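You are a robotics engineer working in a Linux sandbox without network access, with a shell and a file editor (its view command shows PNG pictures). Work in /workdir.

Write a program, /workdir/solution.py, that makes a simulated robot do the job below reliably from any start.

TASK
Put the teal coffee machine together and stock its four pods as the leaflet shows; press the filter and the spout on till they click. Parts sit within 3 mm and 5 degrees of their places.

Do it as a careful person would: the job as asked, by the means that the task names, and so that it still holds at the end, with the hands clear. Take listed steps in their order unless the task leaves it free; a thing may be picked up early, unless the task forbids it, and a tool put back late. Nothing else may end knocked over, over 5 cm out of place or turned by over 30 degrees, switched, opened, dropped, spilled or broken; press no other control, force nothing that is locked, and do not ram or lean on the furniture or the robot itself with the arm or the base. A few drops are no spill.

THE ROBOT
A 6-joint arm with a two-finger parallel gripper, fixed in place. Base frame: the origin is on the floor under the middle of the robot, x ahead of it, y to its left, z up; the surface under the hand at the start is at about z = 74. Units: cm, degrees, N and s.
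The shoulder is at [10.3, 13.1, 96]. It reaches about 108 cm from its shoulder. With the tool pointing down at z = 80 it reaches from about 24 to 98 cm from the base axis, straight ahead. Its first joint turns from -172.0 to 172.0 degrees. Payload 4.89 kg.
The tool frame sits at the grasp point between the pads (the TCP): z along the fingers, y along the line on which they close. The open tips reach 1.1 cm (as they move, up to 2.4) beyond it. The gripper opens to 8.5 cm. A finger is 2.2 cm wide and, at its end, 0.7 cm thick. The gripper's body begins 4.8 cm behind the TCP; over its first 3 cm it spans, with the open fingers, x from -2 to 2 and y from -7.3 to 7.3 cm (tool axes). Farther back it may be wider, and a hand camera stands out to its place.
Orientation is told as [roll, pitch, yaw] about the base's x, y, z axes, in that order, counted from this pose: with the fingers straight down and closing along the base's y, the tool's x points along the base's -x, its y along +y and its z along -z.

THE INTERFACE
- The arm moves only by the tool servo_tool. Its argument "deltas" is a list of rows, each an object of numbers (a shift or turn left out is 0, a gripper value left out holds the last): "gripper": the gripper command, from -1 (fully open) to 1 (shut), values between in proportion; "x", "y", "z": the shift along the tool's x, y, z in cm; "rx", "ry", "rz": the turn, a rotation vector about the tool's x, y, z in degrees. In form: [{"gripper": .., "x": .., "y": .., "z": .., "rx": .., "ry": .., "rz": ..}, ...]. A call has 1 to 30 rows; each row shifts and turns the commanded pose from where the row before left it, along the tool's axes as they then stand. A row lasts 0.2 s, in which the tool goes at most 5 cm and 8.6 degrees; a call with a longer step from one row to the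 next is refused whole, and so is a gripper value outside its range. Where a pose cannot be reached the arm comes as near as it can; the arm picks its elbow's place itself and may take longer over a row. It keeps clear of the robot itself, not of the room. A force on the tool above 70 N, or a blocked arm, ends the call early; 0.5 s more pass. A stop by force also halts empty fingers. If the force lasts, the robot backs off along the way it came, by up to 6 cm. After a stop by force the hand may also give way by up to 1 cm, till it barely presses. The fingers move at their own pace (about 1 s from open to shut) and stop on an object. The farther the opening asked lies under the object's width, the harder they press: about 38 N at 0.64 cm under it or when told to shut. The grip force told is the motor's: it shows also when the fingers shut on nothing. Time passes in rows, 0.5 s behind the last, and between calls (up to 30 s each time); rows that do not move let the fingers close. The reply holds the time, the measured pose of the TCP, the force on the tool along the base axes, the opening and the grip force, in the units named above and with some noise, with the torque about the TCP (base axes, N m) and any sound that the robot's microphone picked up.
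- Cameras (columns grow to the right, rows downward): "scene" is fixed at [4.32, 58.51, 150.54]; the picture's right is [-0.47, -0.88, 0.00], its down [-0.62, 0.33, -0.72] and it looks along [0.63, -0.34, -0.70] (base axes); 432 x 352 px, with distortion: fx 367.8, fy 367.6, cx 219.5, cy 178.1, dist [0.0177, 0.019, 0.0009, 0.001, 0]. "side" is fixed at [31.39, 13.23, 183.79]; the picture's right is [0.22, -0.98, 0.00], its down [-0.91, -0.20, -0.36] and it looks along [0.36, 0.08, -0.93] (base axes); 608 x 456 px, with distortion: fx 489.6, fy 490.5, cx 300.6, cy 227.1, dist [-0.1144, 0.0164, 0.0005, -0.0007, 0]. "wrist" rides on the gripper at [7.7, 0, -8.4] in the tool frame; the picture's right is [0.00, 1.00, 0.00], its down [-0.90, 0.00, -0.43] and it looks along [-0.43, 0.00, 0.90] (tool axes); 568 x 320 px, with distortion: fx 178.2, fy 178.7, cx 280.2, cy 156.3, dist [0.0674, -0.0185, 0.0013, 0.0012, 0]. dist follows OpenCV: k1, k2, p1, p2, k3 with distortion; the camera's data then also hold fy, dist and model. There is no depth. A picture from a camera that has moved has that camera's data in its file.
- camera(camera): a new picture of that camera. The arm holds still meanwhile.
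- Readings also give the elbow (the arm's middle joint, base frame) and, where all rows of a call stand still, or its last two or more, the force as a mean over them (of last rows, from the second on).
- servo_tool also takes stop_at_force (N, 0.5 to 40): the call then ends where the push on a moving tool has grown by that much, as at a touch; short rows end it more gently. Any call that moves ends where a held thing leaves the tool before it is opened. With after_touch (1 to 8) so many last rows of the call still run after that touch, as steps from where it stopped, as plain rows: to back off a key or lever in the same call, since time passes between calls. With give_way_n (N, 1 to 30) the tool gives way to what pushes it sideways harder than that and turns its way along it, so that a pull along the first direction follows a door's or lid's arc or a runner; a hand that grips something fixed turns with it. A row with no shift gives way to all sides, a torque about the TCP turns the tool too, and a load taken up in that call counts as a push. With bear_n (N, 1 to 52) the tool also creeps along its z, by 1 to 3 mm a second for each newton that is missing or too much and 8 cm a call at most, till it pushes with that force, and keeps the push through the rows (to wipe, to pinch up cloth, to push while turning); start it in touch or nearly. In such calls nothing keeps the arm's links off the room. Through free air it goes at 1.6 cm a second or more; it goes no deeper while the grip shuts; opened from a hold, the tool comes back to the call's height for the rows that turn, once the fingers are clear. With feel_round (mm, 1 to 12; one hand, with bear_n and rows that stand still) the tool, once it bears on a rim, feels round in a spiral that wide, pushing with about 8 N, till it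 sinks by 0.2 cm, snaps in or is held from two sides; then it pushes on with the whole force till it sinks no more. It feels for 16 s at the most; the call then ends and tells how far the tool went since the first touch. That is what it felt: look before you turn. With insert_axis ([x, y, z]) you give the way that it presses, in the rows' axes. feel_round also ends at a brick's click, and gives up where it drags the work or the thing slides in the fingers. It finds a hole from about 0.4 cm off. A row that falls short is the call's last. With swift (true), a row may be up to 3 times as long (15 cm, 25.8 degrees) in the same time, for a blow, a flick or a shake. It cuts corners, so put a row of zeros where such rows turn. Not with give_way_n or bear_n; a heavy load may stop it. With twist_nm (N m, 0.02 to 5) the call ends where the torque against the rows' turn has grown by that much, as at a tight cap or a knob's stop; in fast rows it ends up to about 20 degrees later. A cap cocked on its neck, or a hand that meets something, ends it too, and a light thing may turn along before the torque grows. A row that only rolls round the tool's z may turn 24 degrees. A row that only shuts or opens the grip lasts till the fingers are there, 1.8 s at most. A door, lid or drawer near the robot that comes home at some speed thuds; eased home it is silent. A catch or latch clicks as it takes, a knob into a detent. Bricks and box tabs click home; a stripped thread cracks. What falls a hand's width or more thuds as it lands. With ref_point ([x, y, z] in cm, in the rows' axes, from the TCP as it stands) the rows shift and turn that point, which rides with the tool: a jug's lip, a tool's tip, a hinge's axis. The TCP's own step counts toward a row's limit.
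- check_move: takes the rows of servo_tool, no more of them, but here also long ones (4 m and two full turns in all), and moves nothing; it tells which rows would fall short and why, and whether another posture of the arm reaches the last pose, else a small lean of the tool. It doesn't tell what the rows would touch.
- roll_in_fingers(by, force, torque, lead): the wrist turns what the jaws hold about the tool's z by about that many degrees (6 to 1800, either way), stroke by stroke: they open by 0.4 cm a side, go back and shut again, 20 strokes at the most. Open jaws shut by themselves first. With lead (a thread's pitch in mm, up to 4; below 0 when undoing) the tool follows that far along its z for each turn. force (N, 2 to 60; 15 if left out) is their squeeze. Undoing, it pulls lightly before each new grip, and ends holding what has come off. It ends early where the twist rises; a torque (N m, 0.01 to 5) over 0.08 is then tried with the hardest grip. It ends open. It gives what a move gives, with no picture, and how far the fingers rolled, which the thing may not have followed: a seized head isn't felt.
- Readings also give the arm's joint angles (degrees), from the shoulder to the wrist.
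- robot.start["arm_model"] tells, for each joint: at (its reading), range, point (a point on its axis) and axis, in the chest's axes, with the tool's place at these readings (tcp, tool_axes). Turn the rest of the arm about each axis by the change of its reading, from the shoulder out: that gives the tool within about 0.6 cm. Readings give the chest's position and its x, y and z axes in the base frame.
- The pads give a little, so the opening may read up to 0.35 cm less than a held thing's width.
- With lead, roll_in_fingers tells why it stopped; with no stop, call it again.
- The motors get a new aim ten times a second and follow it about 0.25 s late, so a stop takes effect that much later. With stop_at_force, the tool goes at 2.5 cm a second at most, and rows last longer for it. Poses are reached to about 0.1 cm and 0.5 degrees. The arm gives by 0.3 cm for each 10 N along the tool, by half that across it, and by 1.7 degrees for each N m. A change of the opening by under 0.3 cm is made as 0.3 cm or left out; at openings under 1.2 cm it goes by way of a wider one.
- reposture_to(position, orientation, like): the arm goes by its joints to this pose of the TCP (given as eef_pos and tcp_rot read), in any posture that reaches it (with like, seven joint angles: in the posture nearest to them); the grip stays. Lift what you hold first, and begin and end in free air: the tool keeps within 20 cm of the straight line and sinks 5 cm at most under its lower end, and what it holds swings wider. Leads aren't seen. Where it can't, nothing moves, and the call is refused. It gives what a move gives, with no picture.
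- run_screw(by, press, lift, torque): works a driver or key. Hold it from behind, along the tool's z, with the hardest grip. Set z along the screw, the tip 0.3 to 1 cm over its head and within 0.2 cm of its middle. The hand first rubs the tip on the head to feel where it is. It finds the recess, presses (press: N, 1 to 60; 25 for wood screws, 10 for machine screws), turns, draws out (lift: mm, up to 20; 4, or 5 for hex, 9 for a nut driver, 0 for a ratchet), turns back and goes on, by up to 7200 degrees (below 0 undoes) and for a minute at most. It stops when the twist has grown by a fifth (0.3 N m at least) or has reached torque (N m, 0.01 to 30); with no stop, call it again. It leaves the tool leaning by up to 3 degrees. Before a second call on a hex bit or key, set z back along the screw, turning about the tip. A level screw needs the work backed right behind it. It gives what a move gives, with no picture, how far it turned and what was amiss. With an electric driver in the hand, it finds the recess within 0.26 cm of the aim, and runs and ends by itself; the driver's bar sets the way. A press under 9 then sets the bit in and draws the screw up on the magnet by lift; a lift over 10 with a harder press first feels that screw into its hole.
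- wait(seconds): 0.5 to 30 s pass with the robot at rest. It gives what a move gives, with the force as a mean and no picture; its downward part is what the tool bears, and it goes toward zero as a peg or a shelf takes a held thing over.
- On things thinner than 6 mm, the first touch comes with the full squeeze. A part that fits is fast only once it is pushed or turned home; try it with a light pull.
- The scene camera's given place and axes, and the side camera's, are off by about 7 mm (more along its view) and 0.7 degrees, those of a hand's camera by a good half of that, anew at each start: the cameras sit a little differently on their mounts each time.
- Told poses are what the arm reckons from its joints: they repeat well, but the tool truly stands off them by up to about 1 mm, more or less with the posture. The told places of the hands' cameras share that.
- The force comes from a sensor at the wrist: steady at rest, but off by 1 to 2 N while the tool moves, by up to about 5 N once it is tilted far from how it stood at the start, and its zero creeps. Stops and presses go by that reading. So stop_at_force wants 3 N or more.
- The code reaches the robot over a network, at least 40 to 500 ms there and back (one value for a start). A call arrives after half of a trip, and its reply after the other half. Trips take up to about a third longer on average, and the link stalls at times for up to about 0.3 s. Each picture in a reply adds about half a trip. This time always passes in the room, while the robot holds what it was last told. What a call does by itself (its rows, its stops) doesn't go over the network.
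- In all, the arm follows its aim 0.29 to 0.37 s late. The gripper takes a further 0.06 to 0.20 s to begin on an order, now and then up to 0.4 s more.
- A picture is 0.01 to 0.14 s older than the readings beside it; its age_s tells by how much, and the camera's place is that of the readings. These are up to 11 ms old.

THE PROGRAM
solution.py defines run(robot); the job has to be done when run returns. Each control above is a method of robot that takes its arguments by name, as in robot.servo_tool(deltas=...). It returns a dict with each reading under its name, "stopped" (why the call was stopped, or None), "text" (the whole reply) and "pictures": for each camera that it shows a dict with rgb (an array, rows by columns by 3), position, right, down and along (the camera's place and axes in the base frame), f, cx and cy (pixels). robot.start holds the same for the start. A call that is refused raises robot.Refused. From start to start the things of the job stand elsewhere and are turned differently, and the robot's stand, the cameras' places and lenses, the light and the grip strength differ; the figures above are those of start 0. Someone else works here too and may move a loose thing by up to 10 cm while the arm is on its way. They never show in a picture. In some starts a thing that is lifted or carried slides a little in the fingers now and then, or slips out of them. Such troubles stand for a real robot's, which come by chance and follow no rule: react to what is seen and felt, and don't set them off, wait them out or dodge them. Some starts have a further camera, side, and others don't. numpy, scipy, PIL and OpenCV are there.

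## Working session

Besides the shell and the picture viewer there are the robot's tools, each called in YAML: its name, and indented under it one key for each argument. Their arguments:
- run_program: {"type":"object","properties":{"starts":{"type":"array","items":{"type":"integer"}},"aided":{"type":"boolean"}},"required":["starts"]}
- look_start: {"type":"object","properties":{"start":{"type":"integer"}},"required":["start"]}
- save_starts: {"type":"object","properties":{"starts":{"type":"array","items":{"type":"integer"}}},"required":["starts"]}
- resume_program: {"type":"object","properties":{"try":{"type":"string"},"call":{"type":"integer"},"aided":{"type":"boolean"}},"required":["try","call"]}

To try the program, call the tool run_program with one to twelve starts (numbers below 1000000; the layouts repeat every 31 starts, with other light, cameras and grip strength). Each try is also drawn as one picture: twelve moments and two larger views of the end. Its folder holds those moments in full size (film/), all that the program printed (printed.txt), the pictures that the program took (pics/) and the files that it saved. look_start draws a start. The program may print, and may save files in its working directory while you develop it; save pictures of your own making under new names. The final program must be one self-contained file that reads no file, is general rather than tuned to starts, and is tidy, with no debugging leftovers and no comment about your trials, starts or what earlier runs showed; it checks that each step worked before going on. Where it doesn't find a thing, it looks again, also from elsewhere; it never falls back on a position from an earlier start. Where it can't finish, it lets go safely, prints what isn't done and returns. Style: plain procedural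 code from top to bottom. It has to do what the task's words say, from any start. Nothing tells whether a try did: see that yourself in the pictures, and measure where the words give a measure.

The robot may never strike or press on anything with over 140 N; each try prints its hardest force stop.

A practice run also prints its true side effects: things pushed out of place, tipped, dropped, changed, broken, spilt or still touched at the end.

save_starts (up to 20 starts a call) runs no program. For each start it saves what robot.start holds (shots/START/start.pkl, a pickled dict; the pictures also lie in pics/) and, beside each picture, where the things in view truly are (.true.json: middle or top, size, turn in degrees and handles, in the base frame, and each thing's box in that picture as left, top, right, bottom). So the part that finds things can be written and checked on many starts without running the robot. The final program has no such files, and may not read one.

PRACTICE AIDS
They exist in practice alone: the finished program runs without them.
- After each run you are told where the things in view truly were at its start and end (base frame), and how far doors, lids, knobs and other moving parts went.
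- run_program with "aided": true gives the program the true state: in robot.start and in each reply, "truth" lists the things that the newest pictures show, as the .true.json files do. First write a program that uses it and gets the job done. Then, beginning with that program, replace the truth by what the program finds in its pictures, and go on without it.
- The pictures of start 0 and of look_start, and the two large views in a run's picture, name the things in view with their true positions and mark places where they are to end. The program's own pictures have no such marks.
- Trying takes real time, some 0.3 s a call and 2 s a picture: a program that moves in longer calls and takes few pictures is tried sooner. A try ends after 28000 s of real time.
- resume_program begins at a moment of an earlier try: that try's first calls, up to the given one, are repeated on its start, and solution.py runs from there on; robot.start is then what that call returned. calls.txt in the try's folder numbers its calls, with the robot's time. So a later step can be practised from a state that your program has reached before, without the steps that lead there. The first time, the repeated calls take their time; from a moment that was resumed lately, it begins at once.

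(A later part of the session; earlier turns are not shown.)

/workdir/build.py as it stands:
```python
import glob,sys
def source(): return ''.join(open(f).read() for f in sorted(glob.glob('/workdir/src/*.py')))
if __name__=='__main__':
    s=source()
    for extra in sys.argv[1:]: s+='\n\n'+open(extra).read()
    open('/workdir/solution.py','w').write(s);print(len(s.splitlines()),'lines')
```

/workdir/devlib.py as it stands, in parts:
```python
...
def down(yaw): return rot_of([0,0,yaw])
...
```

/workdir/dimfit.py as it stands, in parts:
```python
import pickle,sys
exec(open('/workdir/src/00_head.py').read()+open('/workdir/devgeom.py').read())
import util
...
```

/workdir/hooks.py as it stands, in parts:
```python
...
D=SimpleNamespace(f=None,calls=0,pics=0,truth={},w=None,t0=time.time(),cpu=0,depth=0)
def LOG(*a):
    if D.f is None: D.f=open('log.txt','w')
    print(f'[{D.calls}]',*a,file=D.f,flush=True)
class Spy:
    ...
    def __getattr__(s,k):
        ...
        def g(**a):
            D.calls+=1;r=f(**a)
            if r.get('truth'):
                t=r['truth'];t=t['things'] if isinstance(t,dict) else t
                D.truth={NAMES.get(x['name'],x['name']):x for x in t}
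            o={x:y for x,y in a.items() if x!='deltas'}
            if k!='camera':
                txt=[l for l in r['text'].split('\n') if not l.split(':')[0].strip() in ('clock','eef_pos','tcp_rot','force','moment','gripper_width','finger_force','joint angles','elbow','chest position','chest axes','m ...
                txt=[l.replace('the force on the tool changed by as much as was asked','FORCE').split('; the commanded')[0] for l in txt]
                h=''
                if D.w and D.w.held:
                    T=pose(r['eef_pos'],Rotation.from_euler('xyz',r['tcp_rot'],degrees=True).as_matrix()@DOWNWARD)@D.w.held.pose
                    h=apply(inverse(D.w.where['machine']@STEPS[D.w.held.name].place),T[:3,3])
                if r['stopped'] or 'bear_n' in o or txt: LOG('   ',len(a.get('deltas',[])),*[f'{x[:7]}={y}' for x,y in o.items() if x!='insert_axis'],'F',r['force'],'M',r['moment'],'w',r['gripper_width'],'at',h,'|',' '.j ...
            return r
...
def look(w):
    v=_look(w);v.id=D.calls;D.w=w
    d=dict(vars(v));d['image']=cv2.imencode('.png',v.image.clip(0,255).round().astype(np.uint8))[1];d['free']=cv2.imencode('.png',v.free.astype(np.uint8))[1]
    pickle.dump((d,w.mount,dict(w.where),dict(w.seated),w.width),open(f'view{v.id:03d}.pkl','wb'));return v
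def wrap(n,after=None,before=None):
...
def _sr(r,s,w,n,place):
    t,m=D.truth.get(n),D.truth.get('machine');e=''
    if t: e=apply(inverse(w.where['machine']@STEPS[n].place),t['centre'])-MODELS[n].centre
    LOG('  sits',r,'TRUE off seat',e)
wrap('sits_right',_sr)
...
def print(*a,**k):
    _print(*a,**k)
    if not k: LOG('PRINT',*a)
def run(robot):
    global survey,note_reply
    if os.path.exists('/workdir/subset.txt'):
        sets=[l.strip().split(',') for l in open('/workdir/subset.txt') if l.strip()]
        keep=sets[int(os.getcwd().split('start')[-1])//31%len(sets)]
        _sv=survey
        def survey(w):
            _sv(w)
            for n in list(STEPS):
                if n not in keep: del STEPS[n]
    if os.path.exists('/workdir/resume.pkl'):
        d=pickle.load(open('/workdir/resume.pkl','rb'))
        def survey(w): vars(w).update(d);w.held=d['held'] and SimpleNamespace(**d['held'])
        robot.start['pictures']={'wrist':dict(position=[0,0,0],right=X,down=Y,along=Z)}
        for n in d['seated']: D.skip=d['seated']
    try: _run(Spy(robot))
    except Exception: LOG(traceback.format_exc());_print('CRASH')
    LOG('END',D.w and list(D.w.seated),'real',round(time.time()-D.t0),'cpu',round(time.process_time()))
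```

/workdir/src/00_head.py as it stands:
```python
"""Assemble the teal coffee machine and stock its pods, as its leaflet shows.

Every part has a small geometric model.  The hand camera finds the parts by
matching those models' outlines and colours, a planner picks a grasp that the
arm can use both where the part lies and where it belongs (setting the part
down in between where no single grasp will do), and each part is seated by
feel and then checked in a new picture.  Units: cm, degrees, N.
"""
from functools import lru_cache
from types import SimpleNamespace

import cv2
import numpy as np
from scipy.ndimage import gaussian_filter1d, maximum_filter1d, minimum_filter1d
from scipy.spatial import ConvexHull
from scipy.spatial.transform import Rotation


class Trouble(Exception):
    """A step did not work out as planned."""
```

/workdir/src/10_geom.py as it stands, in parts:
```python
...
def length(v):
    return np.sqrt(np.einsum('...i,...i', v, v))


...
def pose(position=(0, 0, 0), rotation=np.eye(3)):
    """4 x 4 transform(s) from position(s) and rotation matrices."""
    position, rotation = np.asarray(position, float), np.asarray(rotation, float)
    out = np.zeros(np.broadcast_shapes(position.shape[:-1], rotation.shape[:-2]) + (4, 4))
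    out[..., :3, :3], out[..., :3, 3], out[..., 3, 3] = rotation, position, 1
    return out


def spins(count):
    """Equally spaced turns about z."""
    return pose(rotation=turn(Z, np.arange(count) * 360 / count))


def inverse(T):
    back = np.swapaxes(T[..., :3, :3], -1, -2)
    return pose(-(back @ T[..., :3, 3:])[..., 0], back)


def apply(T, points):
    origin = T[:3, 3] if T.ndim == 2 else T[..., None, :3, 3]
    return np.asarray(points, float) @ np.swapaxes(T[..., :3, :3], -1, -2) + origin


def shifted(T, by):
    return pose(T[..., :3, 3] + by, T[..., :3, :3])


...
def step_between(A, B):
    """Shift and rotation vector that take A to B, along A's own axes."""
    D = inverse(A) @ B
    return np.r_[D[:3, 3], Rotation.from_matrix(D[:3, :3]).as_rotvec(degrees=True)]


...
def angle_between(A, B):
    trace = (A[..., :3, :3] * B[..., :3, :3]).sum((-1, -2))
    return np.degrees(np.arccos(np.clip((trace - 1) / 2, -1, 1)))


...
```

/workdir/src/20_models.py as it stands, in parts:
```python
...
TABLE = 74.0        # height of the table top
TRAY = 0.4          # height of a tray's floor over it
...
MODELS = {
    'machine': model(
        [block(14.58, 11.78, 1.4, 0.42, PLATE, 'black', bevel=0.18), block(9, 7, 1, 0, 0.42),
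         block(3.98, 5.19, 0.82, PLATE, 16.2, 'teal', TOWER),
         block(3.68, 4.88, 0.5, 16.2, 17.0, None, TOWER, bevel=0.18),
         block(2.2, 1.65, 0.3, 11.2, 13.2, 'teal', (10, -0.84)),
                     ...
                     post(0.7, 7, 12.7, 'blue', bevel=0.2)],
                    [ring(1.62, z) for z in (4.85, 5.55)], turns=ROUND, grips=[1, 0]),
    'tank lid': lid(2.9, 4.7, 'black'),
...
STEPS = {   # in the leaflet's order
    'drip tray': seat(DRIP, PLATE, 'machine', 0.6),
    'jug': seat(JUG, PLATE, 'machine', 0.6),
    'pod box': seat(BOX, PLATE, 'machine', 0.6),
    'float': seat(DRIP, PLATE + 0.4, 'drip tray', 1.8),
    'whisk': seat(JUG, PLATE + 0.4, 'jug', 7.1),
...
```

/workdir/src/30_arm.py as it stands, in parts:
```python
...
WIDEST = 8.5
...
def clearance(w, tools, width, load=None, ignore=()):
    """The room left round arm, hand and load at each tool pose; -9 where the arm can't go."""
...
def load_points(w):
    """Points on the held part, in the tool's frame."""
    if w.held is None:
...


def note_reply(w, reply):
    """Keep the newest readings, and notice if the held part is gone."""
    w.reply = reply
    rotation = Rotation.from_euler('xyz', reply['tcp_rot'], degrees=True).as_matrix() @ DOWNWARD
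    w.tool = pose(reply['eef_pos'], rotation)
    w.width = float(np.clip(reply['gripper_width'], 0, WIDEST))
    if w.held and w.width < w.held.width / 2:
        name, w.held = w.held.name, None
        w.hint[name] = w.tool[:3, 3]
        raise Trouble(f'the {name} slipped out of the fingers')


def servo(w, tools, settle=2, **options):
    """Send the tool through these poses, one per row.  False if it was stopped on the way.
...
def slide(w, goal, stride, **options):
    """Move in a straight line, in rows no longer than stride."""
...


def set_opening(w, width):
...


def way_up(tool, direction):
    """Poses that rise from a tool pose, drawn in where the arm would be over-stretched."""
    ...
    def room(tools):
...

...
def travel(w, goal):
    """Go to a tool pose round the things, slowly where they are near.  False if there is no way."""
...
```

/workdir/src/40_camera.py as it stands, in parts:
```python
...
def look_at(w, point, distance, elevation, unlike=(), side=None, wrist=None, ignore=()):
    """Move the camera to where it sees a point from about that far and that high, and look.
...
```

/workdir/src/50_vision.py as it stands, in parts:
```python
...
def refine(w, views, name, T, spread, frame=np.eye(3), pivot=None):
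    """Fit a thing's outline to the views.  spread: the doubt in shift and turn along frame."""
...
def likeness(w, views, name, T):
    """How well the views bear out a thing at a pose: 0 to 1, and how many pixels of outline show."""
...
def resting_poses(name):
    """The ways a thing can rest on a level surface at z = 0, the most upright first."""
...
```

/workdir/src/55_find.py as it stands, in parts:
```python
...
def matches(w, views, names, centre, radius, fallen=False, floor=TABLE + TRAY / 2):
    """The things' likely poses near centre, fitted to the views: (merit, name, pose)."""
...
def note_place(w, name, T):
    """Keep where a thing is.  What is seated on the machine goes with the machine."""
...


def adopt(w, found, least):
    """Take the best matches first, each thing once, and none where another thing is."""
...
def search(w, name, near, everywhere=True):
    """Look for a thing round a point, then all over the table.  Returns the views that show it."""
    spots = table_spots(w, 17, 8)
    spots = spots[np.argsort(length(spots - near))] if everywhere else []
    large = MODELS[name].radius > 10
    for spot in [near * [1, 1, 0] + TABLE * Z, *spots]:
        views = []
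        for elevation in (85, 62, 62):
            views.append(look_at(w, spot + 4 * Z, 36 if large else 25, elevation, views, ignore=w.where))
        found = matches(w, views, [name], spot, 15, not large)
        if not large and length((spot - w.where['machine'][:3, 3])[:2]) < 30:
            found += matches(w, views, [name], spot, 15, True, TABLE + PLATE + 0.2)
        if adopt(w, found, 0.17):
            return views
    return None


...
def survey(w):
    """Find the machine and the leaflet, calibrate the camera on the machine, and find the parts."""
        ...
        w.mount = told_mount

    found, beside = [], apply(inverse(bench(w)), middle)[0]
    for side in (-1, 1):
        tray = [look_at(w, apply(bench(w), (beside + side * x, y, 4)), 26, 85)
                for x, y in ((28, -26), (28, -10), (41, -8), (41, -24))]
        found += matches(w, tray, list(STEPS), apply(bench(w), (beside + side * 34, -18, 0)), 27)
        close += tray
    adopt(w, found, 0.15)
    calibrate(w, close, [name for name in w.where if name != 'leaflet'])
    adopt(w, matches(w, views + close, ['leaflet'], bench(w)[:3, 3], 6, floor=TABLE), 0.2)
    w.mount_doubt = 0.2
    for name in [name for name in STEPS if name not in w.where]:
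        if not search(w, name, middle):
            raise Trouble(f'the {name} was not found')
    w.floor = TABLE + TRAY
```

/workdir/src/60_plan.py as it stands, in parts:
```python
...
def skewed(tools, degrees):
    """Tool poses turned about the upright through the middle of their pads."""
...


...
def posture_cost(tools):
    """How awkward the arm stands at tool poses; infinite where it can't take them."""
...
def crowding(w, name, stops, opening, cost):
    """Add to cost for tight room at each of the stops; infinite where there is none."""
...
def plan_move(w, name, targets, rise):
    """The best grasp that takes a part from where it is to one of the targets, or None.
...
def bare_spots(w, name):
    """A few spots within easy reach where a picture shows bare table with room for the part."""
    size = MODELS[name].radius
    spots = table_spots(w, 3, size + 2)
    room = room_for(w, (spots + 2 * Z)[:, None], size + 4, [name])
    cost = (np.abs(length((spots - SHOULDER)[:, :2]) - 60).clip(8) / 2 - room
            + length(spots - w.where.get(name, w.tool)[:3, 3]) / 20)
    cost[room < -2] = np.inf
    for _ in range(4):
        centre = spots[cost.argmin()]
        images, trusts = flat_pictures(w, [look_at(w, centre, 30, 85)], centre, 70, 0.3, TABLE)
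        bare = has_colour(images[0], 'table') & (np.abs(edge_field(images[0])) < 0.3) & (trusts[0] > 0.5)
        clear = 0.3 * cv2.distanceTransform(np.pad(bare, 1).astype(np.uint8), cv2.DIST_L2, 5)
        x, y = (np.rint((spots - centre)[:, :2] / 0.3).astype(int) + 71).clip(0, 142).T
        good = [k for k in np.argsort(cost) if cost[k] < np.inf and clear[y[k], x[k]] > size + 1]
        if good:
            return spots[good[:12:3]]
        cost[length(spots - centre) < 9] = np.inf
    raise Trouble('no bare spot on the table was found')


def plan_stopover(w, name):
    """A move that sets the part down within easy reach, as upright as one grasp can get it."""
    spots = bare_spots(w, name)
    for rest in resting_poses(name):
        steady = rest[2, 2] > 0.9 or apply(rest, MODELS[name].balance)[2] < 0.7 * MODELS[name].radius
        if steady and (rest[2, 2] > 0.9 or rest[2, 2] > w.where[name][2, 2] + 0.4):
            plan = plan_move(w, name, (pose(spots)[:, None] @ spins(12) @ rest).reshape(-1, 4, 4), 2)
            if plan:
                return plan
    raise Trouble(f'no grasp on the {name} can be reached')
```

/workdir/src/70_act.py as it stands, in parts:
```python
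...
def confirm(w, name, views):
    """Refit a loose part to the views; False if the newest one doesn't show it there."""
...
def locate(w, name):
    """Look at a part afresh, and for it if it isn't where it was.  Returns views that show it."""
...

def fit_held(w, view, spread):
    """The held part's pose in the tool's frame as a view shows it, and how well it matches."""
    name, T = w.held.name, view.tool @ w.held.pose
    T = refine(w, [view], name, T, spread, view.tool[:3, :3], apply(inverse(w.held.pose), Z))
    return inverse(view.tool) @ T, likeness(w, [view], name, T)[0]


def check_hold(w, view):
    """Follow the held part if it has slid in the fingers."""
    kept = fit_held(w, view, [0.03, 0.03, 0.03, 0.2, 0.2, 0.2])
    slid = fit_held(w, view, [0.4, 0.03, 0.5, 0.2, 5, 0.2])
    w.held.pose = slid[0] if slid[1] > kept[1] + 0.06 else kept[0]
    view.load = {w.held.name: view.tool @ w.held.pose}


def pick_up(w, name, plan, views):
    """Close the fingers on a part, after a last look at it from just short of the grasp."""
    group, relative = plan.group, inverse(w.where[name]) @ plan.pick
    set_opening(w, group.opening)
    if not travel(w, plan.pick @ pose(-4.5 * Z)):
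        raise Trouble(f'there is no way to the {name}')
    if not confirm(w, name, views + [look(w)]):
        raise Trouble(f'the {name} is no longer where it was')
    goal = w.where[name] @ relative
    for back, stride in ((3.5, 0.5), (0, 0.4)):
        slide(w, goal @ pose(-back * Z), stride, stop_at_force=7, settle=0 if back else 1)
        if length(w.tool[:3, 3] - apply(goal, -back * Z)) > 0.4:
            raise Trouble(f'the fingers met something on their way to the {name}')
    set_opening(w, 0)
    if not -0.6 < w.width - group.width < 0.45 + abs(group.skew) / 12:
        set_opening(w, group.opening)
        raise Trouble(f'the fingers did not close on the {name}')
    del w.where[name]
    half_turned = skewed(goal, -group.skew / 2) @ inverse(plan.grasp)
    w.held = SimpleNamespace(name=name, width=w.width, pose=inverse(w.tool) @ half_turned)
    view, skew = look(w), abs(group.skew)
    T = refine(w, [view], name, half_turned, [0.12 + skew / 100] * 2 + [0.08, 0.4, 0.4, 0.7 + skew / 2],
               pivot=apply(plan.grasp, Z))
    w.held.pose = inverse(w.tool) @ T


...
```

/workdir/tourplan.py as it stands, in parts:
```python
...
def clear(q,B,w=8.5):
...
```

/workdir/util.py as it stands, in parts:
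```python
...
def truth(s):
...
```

```bash
cd /workdir && sed -i 's/for z in (4.85, 5.55)/for z in (5.2, 6.1)/' src/20_models.py && python3 - <<'E'
p='/workdir/src/70_act.py';s=open(p).read()
head=s[:s.index('def fit_held')]
tail='''def fit_held(w, view, spread):
    """The held part's pose in the tool's frame as a view shows it, and how well it matches."""
    name, T = w.held.name, view.tool @ w.held.pose
    T = refine(w, [view], name, T, spread, view.tool[:3, :3], apply(inverse(w.held.pose), Z))
    return inverse(view.tool) @ T, likeness(w, [view], name, T)[0]


def check_hold(w, view):
    """Follow the held part if it has slid in the fingers."""
    best, score = fit_held(w, view, [0.03, 0.03, 0.03, 0.2, 0.2, 0.2])
    for shift, swivel in ((0.4, 5), (1.0, 14)):
        slid, better = fit_held(w, view, [shift, 0.03, shift, 0.2, swivel, 0.2])
        if better > score + 0.06:
            best, score = slid, better
    w.held.pose = best
    view.load = {w.held.name: view.tool @ best}


def pick_up(w, name, plan, views):
    """Close the fingers on a part, after a last look at it from just short of the grasp."""
    group, relative = plan.group, inverse(w.where[name]) @ plan.pick
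    set_opening(w, group.opening)
    if not travel(w, plan.pick @ pose(-4.5 * Z)):
        raise Trouble(f'there is no way to the {name}')
    if not confirm(w, name, views + [look(w)]):
        raise Trouble(f'the {name} is no longer where it was')
    goal = w.where[name] @ relative
    for back, stride in ((3.5, 0.5), (0, 0.4)):
        slide(w, goal @ pose(-back * Z), stride, stop_at_force=7, settle=0 if back else 1)
        if length(w.tool[:3, 3] - apply(goal, -back * Z)) > 0.4:
            raise Trouble(f'the fingers met something on their way to the {name}')
    set_opening(w, 0)
    view, skew = look(w), abs(group.skew)
    T = refine(w, [view], name, skewed(goal, -group.skew / 2) @ inverse(plan.grasp),
               [0.12 + skew / 100] * 2 + [0.08, 0.4, 0.4, 0.7 + skew / 2], pivot=apply(plan.grasp, Z))
    if not -0.6 < w.width - group.width < 0.45 + skew / 12:
        set_opening(w, group.opening)
        raise Trouble(f'the fingers did not close on the {name}')
    del w.where[name]
    w.held = SimpleNamespace(name=name, width=w.width, pose=inverse(w.tool) @ T)
    rise(w, 3)


def rise(w, height):
    """Lift the hand by about that much, by the way with the most room."""
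    ways = [way_up(w.aim, direction)[:int(height / 0.6) + 1] for direction in (Z, -w.aim[:3, 2])]
    tools = max(ways, key=lambda way: len(way) * clearance(w, way, w.width, load_points(w)).clip(-1, 1).mean()
                + len(way) + (way is ways[0]))
    servo(w, tools[1:] if len(tools) > 1 else tools)


def let_go(w):
    """Open the fingers a little and draw them clear."""
    name, width = w.held.name, w.held.width
    T, w.held = w.tool @ w.held.pose, None
    set_opening(w, width + 1.0)
    w.where[name], w.aim = T, w.tool
    rise(w, 5)


def tool_over(w, target, height):
    """The tool's pose that holds the part so high above a target."""
    return shifted(target @ inverse(w.held.pose), height * Z)


def height_over(w, target):
    return (w.tool @ w.held.pose)[2, 3] - target[2, 3]


def set_down(w, spots):
    """Put the held part on one of these spots of the table, as upright as the grasp allows."""
    for rest in steady_poses(w.held.name):
        for _ in range(2):
            targets = targets_on(spots, rest) [:, None] @ spins(MODELS[w.held.name].turns)
            targets = targets.reshape(-1, 4, 4)
            tools = tool_over(w, targets, 0)
            cost = posture_cost(tools)
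            cost[cost > np.sort(cost)[:300][-1]] = np.inf
            cost = crowding(w, w.held.name, [tools, shifted(tools, 3 * Z)], w.width + 0.8, cost)
            target = targets[cost.argmin()]
            if np.isinf(cost.min()) or not travel(w, tool_over(w, target, 2.5)):
                break
            before = w.held.pose
            check_hold(w, look(w))
            if angle_between(before, w.held.pose) < 5:
                if slide(w, tool_over(w, target, 0.9), 0.3, stop_at_force=5, settle=0):
                    slide(w, tool_over(w, target, -0.8), 0.1, stop_at_force=4)
                return let_go(w)
    raise Trouble(f'the {w.held.name} could not be set down')


def follow_machine(w, views):
    """Refit the machine to the views; if the newest shows it gone, find it and return False."""
    T = refine(w, views, 'machine', w.where['machine'], [0.15, 0.15, 0.08, 0.1, 0.1, 0.4])
    score, pixels = likeness(w, views[-1:], 'machine', T)
    if score > 0.25 or pixels < 100:
        note_place(w, 'machine', T)
        return True
    if not search(w, 'machine', T[:3, 3]):
        raise Trouble('the machine was not found')
    return False


def hover(w, name, place):
    """Bring the held part just over its place, checking on part and machine on the way down."""
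    depth = STEPS[name].depth
    for _ in range(3):
        for height in (max(19 - place[2, 3], depth + 5), depth + 1.2):
            if not travel(w, tool_over(w, w.where['machine'] @ place, height)):
                raise Trouble(f'there is no way to the place of the {name}')
            view = look(w)
            check_hold(w, view)
            if not follow_machine(w, [view]):
                break
        else:
            if clearance(w, tool_over(w, w.where['machine'] @ place, 0)[None], w.width)[0] < 0:
                raise Trouble(f'the {name} no longer sits in the fingers as planned')
            return
    raise Trouble('the machine does not stay in its place')


def ease_off(w):
    """Back away from a push until the hand barely presses."""
    if length(np.array(w.reply['force'])) > 6:
        servo(w, [shifted(w.aim, 0.025 * np.array(w.reply['force']))])
        w.aim = w.tool


def lower_in(w, step, seat):
    """Lower the held part till it touches, work it in if need be, and tell whether it is home."""
    def home():
        ease_off(w)
        return w.clicked if step.click else height_over(w, seat) < 0.22

    w.clicked = False
    slide(w, tool_over(w, seat, step.depth + 0.7), 0.3)
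    for height, stride in ((step.depth - 0.8, 0.1), (1.5, 0.35), (-0.5, 0.1)):
        if height < height_over(w, seat):
            if not slide(w, tool_over(w, seat, height), stride, stop_at_force=5, settle=0):
                break
    if not home():
        check_hold(w, look(w))
    if not home():
        deeper = shifted(w.aim, -min(height_over(w, seat) + 1.0, 2.6) * Z)
        slide(w, deeper, 0.1, stop_at_force=28 if step.click else 12, settle=1)
    if not home():
        servo(w, [w.aim] * 3, bear_n=32 if step.click else 10, feel_round=4,
              insert_axis=(-w.tool[2, :3]).tolist())
    return home()


def put_in(w, name, place):
    """Seat the held part in its place on the machine."""
    for _ in range(3):
        hover(w, name, place)
        if lower_in(w, STEPS[name], w.where['machine'] @ place):
            return let_go(w)
        rise(w, STEPS[name].depth + 2 - height_over(w, w.where['machine'] @ place))
    raise Trouble(f'the {name} does not go in')


def sits_right(w, name, place):
    """Whether pictures from two sides show the part in its place; if not, note where it is."""
    seat = w.where['machine'] @ place
    views = [look(w)]
    top = apply(seat, MODELS[name].corners[:, 2].max() * Z)
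    views.append(look_at(w, top, 20, 75 if STEPS[name].depth > 3 else 55, views, ignore=[name]))
    follow_machine(w, views)
    seat = w.where['machine'] @ place
    w.where[name] = refine(w, views, name, seat, [0.25, 0.25, 0.25, 3, 3, 3])
    off = step_between(seat, w.where[name])
    seated, pixels = likeness(w, views, name, refine(w, views, name, seat, [0.04, 0.04, 0.06, 0.3, 0.3, 0.5]))
    free = likeness(w, views, name, w.where[name])[0]
    astray = free > seated + 0.06 and (length(off[:3]) > 0.35 or length(off[3:5]) > 4.5)
    return not astray and (seated > 0.12 or pixels < 60)


def install(w, name):
    """One go at a part: to its place if a single grasp allows it, else to a stopover."""
    step = STEPS[name]
    views = locate(w, name)
    plan = plan_move(w, name, w.where['machine'] @ step.place @ spins(MODELS[name].turns), step.depth + 1.2)
    if plan is None or plan.cost > 9:
        spots = bare_spots(w, name)
        pick_up(w, name, plan_stopover(w, name, spots), views)
        set_down(w, spots)
        return
    place = inverse(w.where['machine']) @ plan.target
    pick_up(w, name, plan, views)
    put_in(w, name, place)
    if not sits_right(w, name, place):
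        raise Trouble(f'the {name} does not sit right')
    w.seated[name] = place
    note_place(w, 'machine', w.where['machine'])


def assemble(w):
    """Install the parts in the leaflet's order, starting a part afresh after any trouble."""
    for name in [name for name in STEPS if name not in w.seated]:
        troubled = False
        for _ in range(8):
            try:
                if troubled:
                    rise(w, 5)
                if w.held:
                    set_down(w, bare_spots(w, name))
                troubled = False
                install(w, name)
            except (Trouble, w.robot.Refused) as trouble:
                print(f'{name}: {trouble}; trying again')
                troubled = True
            if name in w.seated:
                break
        else:
            raise Trouble(f'the {name} could not be put in')


def run(robot):
    w = SimpleNamespace(robot=robot, held=None, where={}, seated={}, hint={}, clicked=False,
                        floor=TABLE + 27, mount_doubt=0.5)
    note_reply(w, robot.start)
    w.aim = w.tool
    picture = robot.start['pictures']['wrist']
    axes = Rotation.from_matrix(np.transpose([picture[key] for key in ('right', 'down', 'along')]))
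    w.mount = inverse(w.tool) @ pose(picture['position'], axes.as_matrix())
    try:
        survey(w)
        assemble(w)
    except (Trouble, robot.Refused) as trouble:
        print(f'Giving up: {trouble}')
    if w.held:
        slide(w, shifted(w.aim, (TABLE - w.aim[2, 3]) * Z), 0.3, stop_at_force=4)
        let_go(w)
    rise(w, 12)
    missing = [name for name in STEPS if name not in w.seated]
    print('Not done: ' + ', '.join(missing) if missing else 'The machine is put together and stocked.')
'''
open(p,'w').write(head+tail.replace('rest) [:','rest)[:'))
p='/workdir/src/60_plan.py';s=open(p).read()
s=s[:s.index('def plan_stopover')]+'''def steady_poses(name):
    """The resting poses in which a part can safely be left, the most upright first."""
    thing = MODELS[name]
    return [rest for rest in resting_poses(name)[:-1 if name == 'spout' else None]
            if rest[2, 2] > 0.9 or apply(rest, thing.balance)[2] < 0.7 * thing.radius]


def targets_on(spots, rest):
    return (pose(spots)[:, None] @ spins(12) @ rest).reshape(-1, 4, 4)


def plan_stopover(w, name, spots):
    """A move that sets the part down on one of the spots, as upright as one grasp can get it."""
    for rest in steady_poses(name):
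        if rest[2, 2] > 0.9 or rest[2, 2] > w.where[name][2, 2] + 0.4:
            plan = plan_move(w, name, targets_on(spots, rest), 2)
            if plan:
                return plan
    raise Trouble(f'no grasp on the {name} can be reached')
'''
s=s.replace("            return spots[good[:12:3]]","            return spots[good[:12:3]] + TRAY * Z")
open(p,'w').write(s)
p='/workdir/src/30_arm.py';s=open(p).read()
s=s.replace("""    w.width = float(np.clip(reply['gripper_width'], 0, WIDEST))
""","""    w.width = float(np.clip(reply['gripper_width'], 0, WIDEST))
    w.clicked |= bool(re.search('heard:.*(snap|click)', reply['text']))
""")
open(p,'w').write(s)
p='/workdir/src/00_head.py';s=open(p).read()
s=s.replace("from functools","import re\nfrom functools")
open(p,'w').write(s)
p='/workdir/src/55_find.py';s=open(p).read()
s=s.replace("adopt(w, found, 0.15)","adopt(w, found, 0.11)").replace("if adopt(w, found, 0.17):","if adopt(w, found, 0.14):")
s=s.replace("""        if not search(w, name, middle):
""","""        guesses = matches(w, views + close, [name], (55, 0), 70) + [(0.05, name, pose(middle))]
        if not search(w, name, max(guesses, key=lambda guess: guess[0])[2][:3, 3]):
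""")
open(p,'w').write(s)
E
python3 - <<'E'
exec(open('/workdir/dev.py').read())
for n in STEPS:
    print(n,[(round(r[2,2],2),round(apply(r,MODELS[n].balance)[2]/MODELS[n].radius,2)) for r in resting_poses(n)],len(steady_poses(n)))
E
```

```text
drip tray [(np.float64(1.0), np.float64(0.23)), (np.float64(0.0), np.float64(0.61)), (np.float64(0.0), np.float64(0.8)), (np.float64(-1.0), np.float64(0.23))] 3
jug [(np.float64(1.0), np.float64(0.79)), (np.float64(0.0), np.float64(0.61)), (np.float64(-1.0), np.float64(0.79))] 2
pod box [(np.float64(1.0), np.float64(0.65)), (np.float64(0.0), np.float64(0.45)), (np.float64(0.0), np.float64(0.65)), (np.float64(-1.0), np.float64(0.65))] 4
float [(np.float64(1.0), np.float64(0.87)), (np.float64(0.0), np.float64(0.49)), (np.float64(-1.0), np.float64(0.87))] 2
whisk [(np.float64(1.0), np.float64(0.51)), (np.float64(-0.22), np.float64(0.43)), (np.float64(-1.0), np.float64(1.2))] 2
cup grid [(np.float64(1.0), np.float64(0.19)), (np.float64(0.0), np.float64(0.6)), (np.float64(0.0), np.float64(0.79)), (np.float64(-1.0), np.float64(0.16))] 3
round lid [(np.float64(1.0), np.float64(0.22)), (np.float64(0.0), np.float64(0.97)), (np.float64(-0.83), np.float64(0.62)), (np.float64(-1.0), np.float64(0.59))] 3
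box lid [(np.float64(1.0), np.float64(0.14)), (np.float64(0.0), np.float64(0.59)), (np.float64(0.0), np.float64(0.84)), (np.float64(-0.86), np.float64(0.35)), (np.float64(-1.0), np.float64(0.34))] 4
tank [(np.float64(1.0), np.float64(0.8)), (np.float64(0.0), np.float64(0.33)), (np.float64(0.0), np.float64(0.53)), (np.float64(-1.0), np.float64(0.8))] 3
filter [(np.float64(1.0), np.float64(0.67)), (np.float64(0.0), np.float64(0.25)), (np.float64(-1.0), np.float64(1.29))] 2
tank lid [(np.float64(1.0), np.float64(0.12)), (np.float64(-0.86), np.float64(0.31)), (np.float64(-1.0), np.float64(0.31))] 3
brew unit [(np.float64(1.0), np.float64(0.49)), (np.float64(0.0), np.float64(0.46)), (np.float64(0.0), np.float64(0.68)), (np.float64(-0.71), np.float64(0.6)), (np.float64(-0.74), np.float64(0.75)), (np.float64(-1.0), np.float64(0.71))] 4
hood [(np.float64(1.0), np.float64(0.28)), (np.float64(0.0), np.float64(0.59)), (np.float64(0.0), np.float64(0.77)), (np.float64(-0.92), np.float64(0.46)), (np.float64(-1.0), np.float64(0.47))] 4
spout [(np.float64(0.98), np.float64(0.49)), (np.float64(0.45), np.float64(0.87)), (np.float64(0.24), np.float64(0.39)), (np.float64(0.24), np.float64(0.39)), (np.float64(0.21), np.float64(0.85)), (np.float64(0.07), np.float64(0.86)), (np.float64(-1.0), np.float64(0.3)), (np.float64(1.0), np.float64(0.71))] 4
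red pod [(np.float64(1.0), np.float64(0.57)), (np.float64(-0.28), np.float64(0.62)), (np.float64(-0.71), np.float64(0.68)), (np.float64(-1.0), np.float64(0.63))] 4
green pod [(np.float64(1.0), np.float64(0.57)), (np.float64(-0.28), np.float64(0.62)), (np.float64(-0.71), np.float64(0.68)), (np.float64(-1.0), np.float64(0.63))] 4
purple pod [(np.float64(1.0), np.float64(0.57)), (np.float64(-0.28), np.float64(0.62)), (np.float64(-0.71), np.float64(0.68)), (np.float64(-1.0), np.float64(0.63))] 4
gold pod [(np.float64(1.0), np.float64(0.57)), (np.float64(-0.28), np.float64(0.62)), (np.float64(-0.71), np.float64(0.68)), (np.float64(-1.0), np.float64(0.63))] 4
```

```bash
cd /workdir && rm -f subset.txt && python3 - <<'E'
p='/workdir/hooks.py';s=open(p).read()
s=s.replace("""    if not k: LOG('PRINT',*a)""","""    if not k:
        t=D.truth.get(str(a[0]).split(':')[0]);LOG('PRINT',*a,t and {x:y for x,y in t.items() if x in ('centre','yaw','size','tilt')})""")
s=s.replace("""                if r['stopped'] or 'bear_n' in o or txt:""","""                if 'heard' in r['text'] and not D.depth: D.depth=1;LOG('KEYS',list(r))
                if r['stopped'] or 'bear_n' in o or txt:""")
s=s.replace("""    LOG('  sits',r,'TRUE off seat',e)""","""    LOG('  sits',r,'seen',step_between(w.where['machine']@place,w.where[n]),'TRUE off seat',e)""")
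s=s.replace("""    pickle.dump((d,w.mount,dict(w.where),dict(w.seated),w.width)""","""    d['truth']=D.truth
    pickle.dump((d,w.mount,dict(w.where),dict(w.seated),w.width)""")
s=s.replace("        for n in d['seated']: D.skip=d['seated']\n","")
open(p,'w').write(s)
E
python3 build.py hooks.py && python3 -m pyflakes solution.py 2>&1 | head
```

```text
1597 lines
python3.13: No module named pyflakes
```

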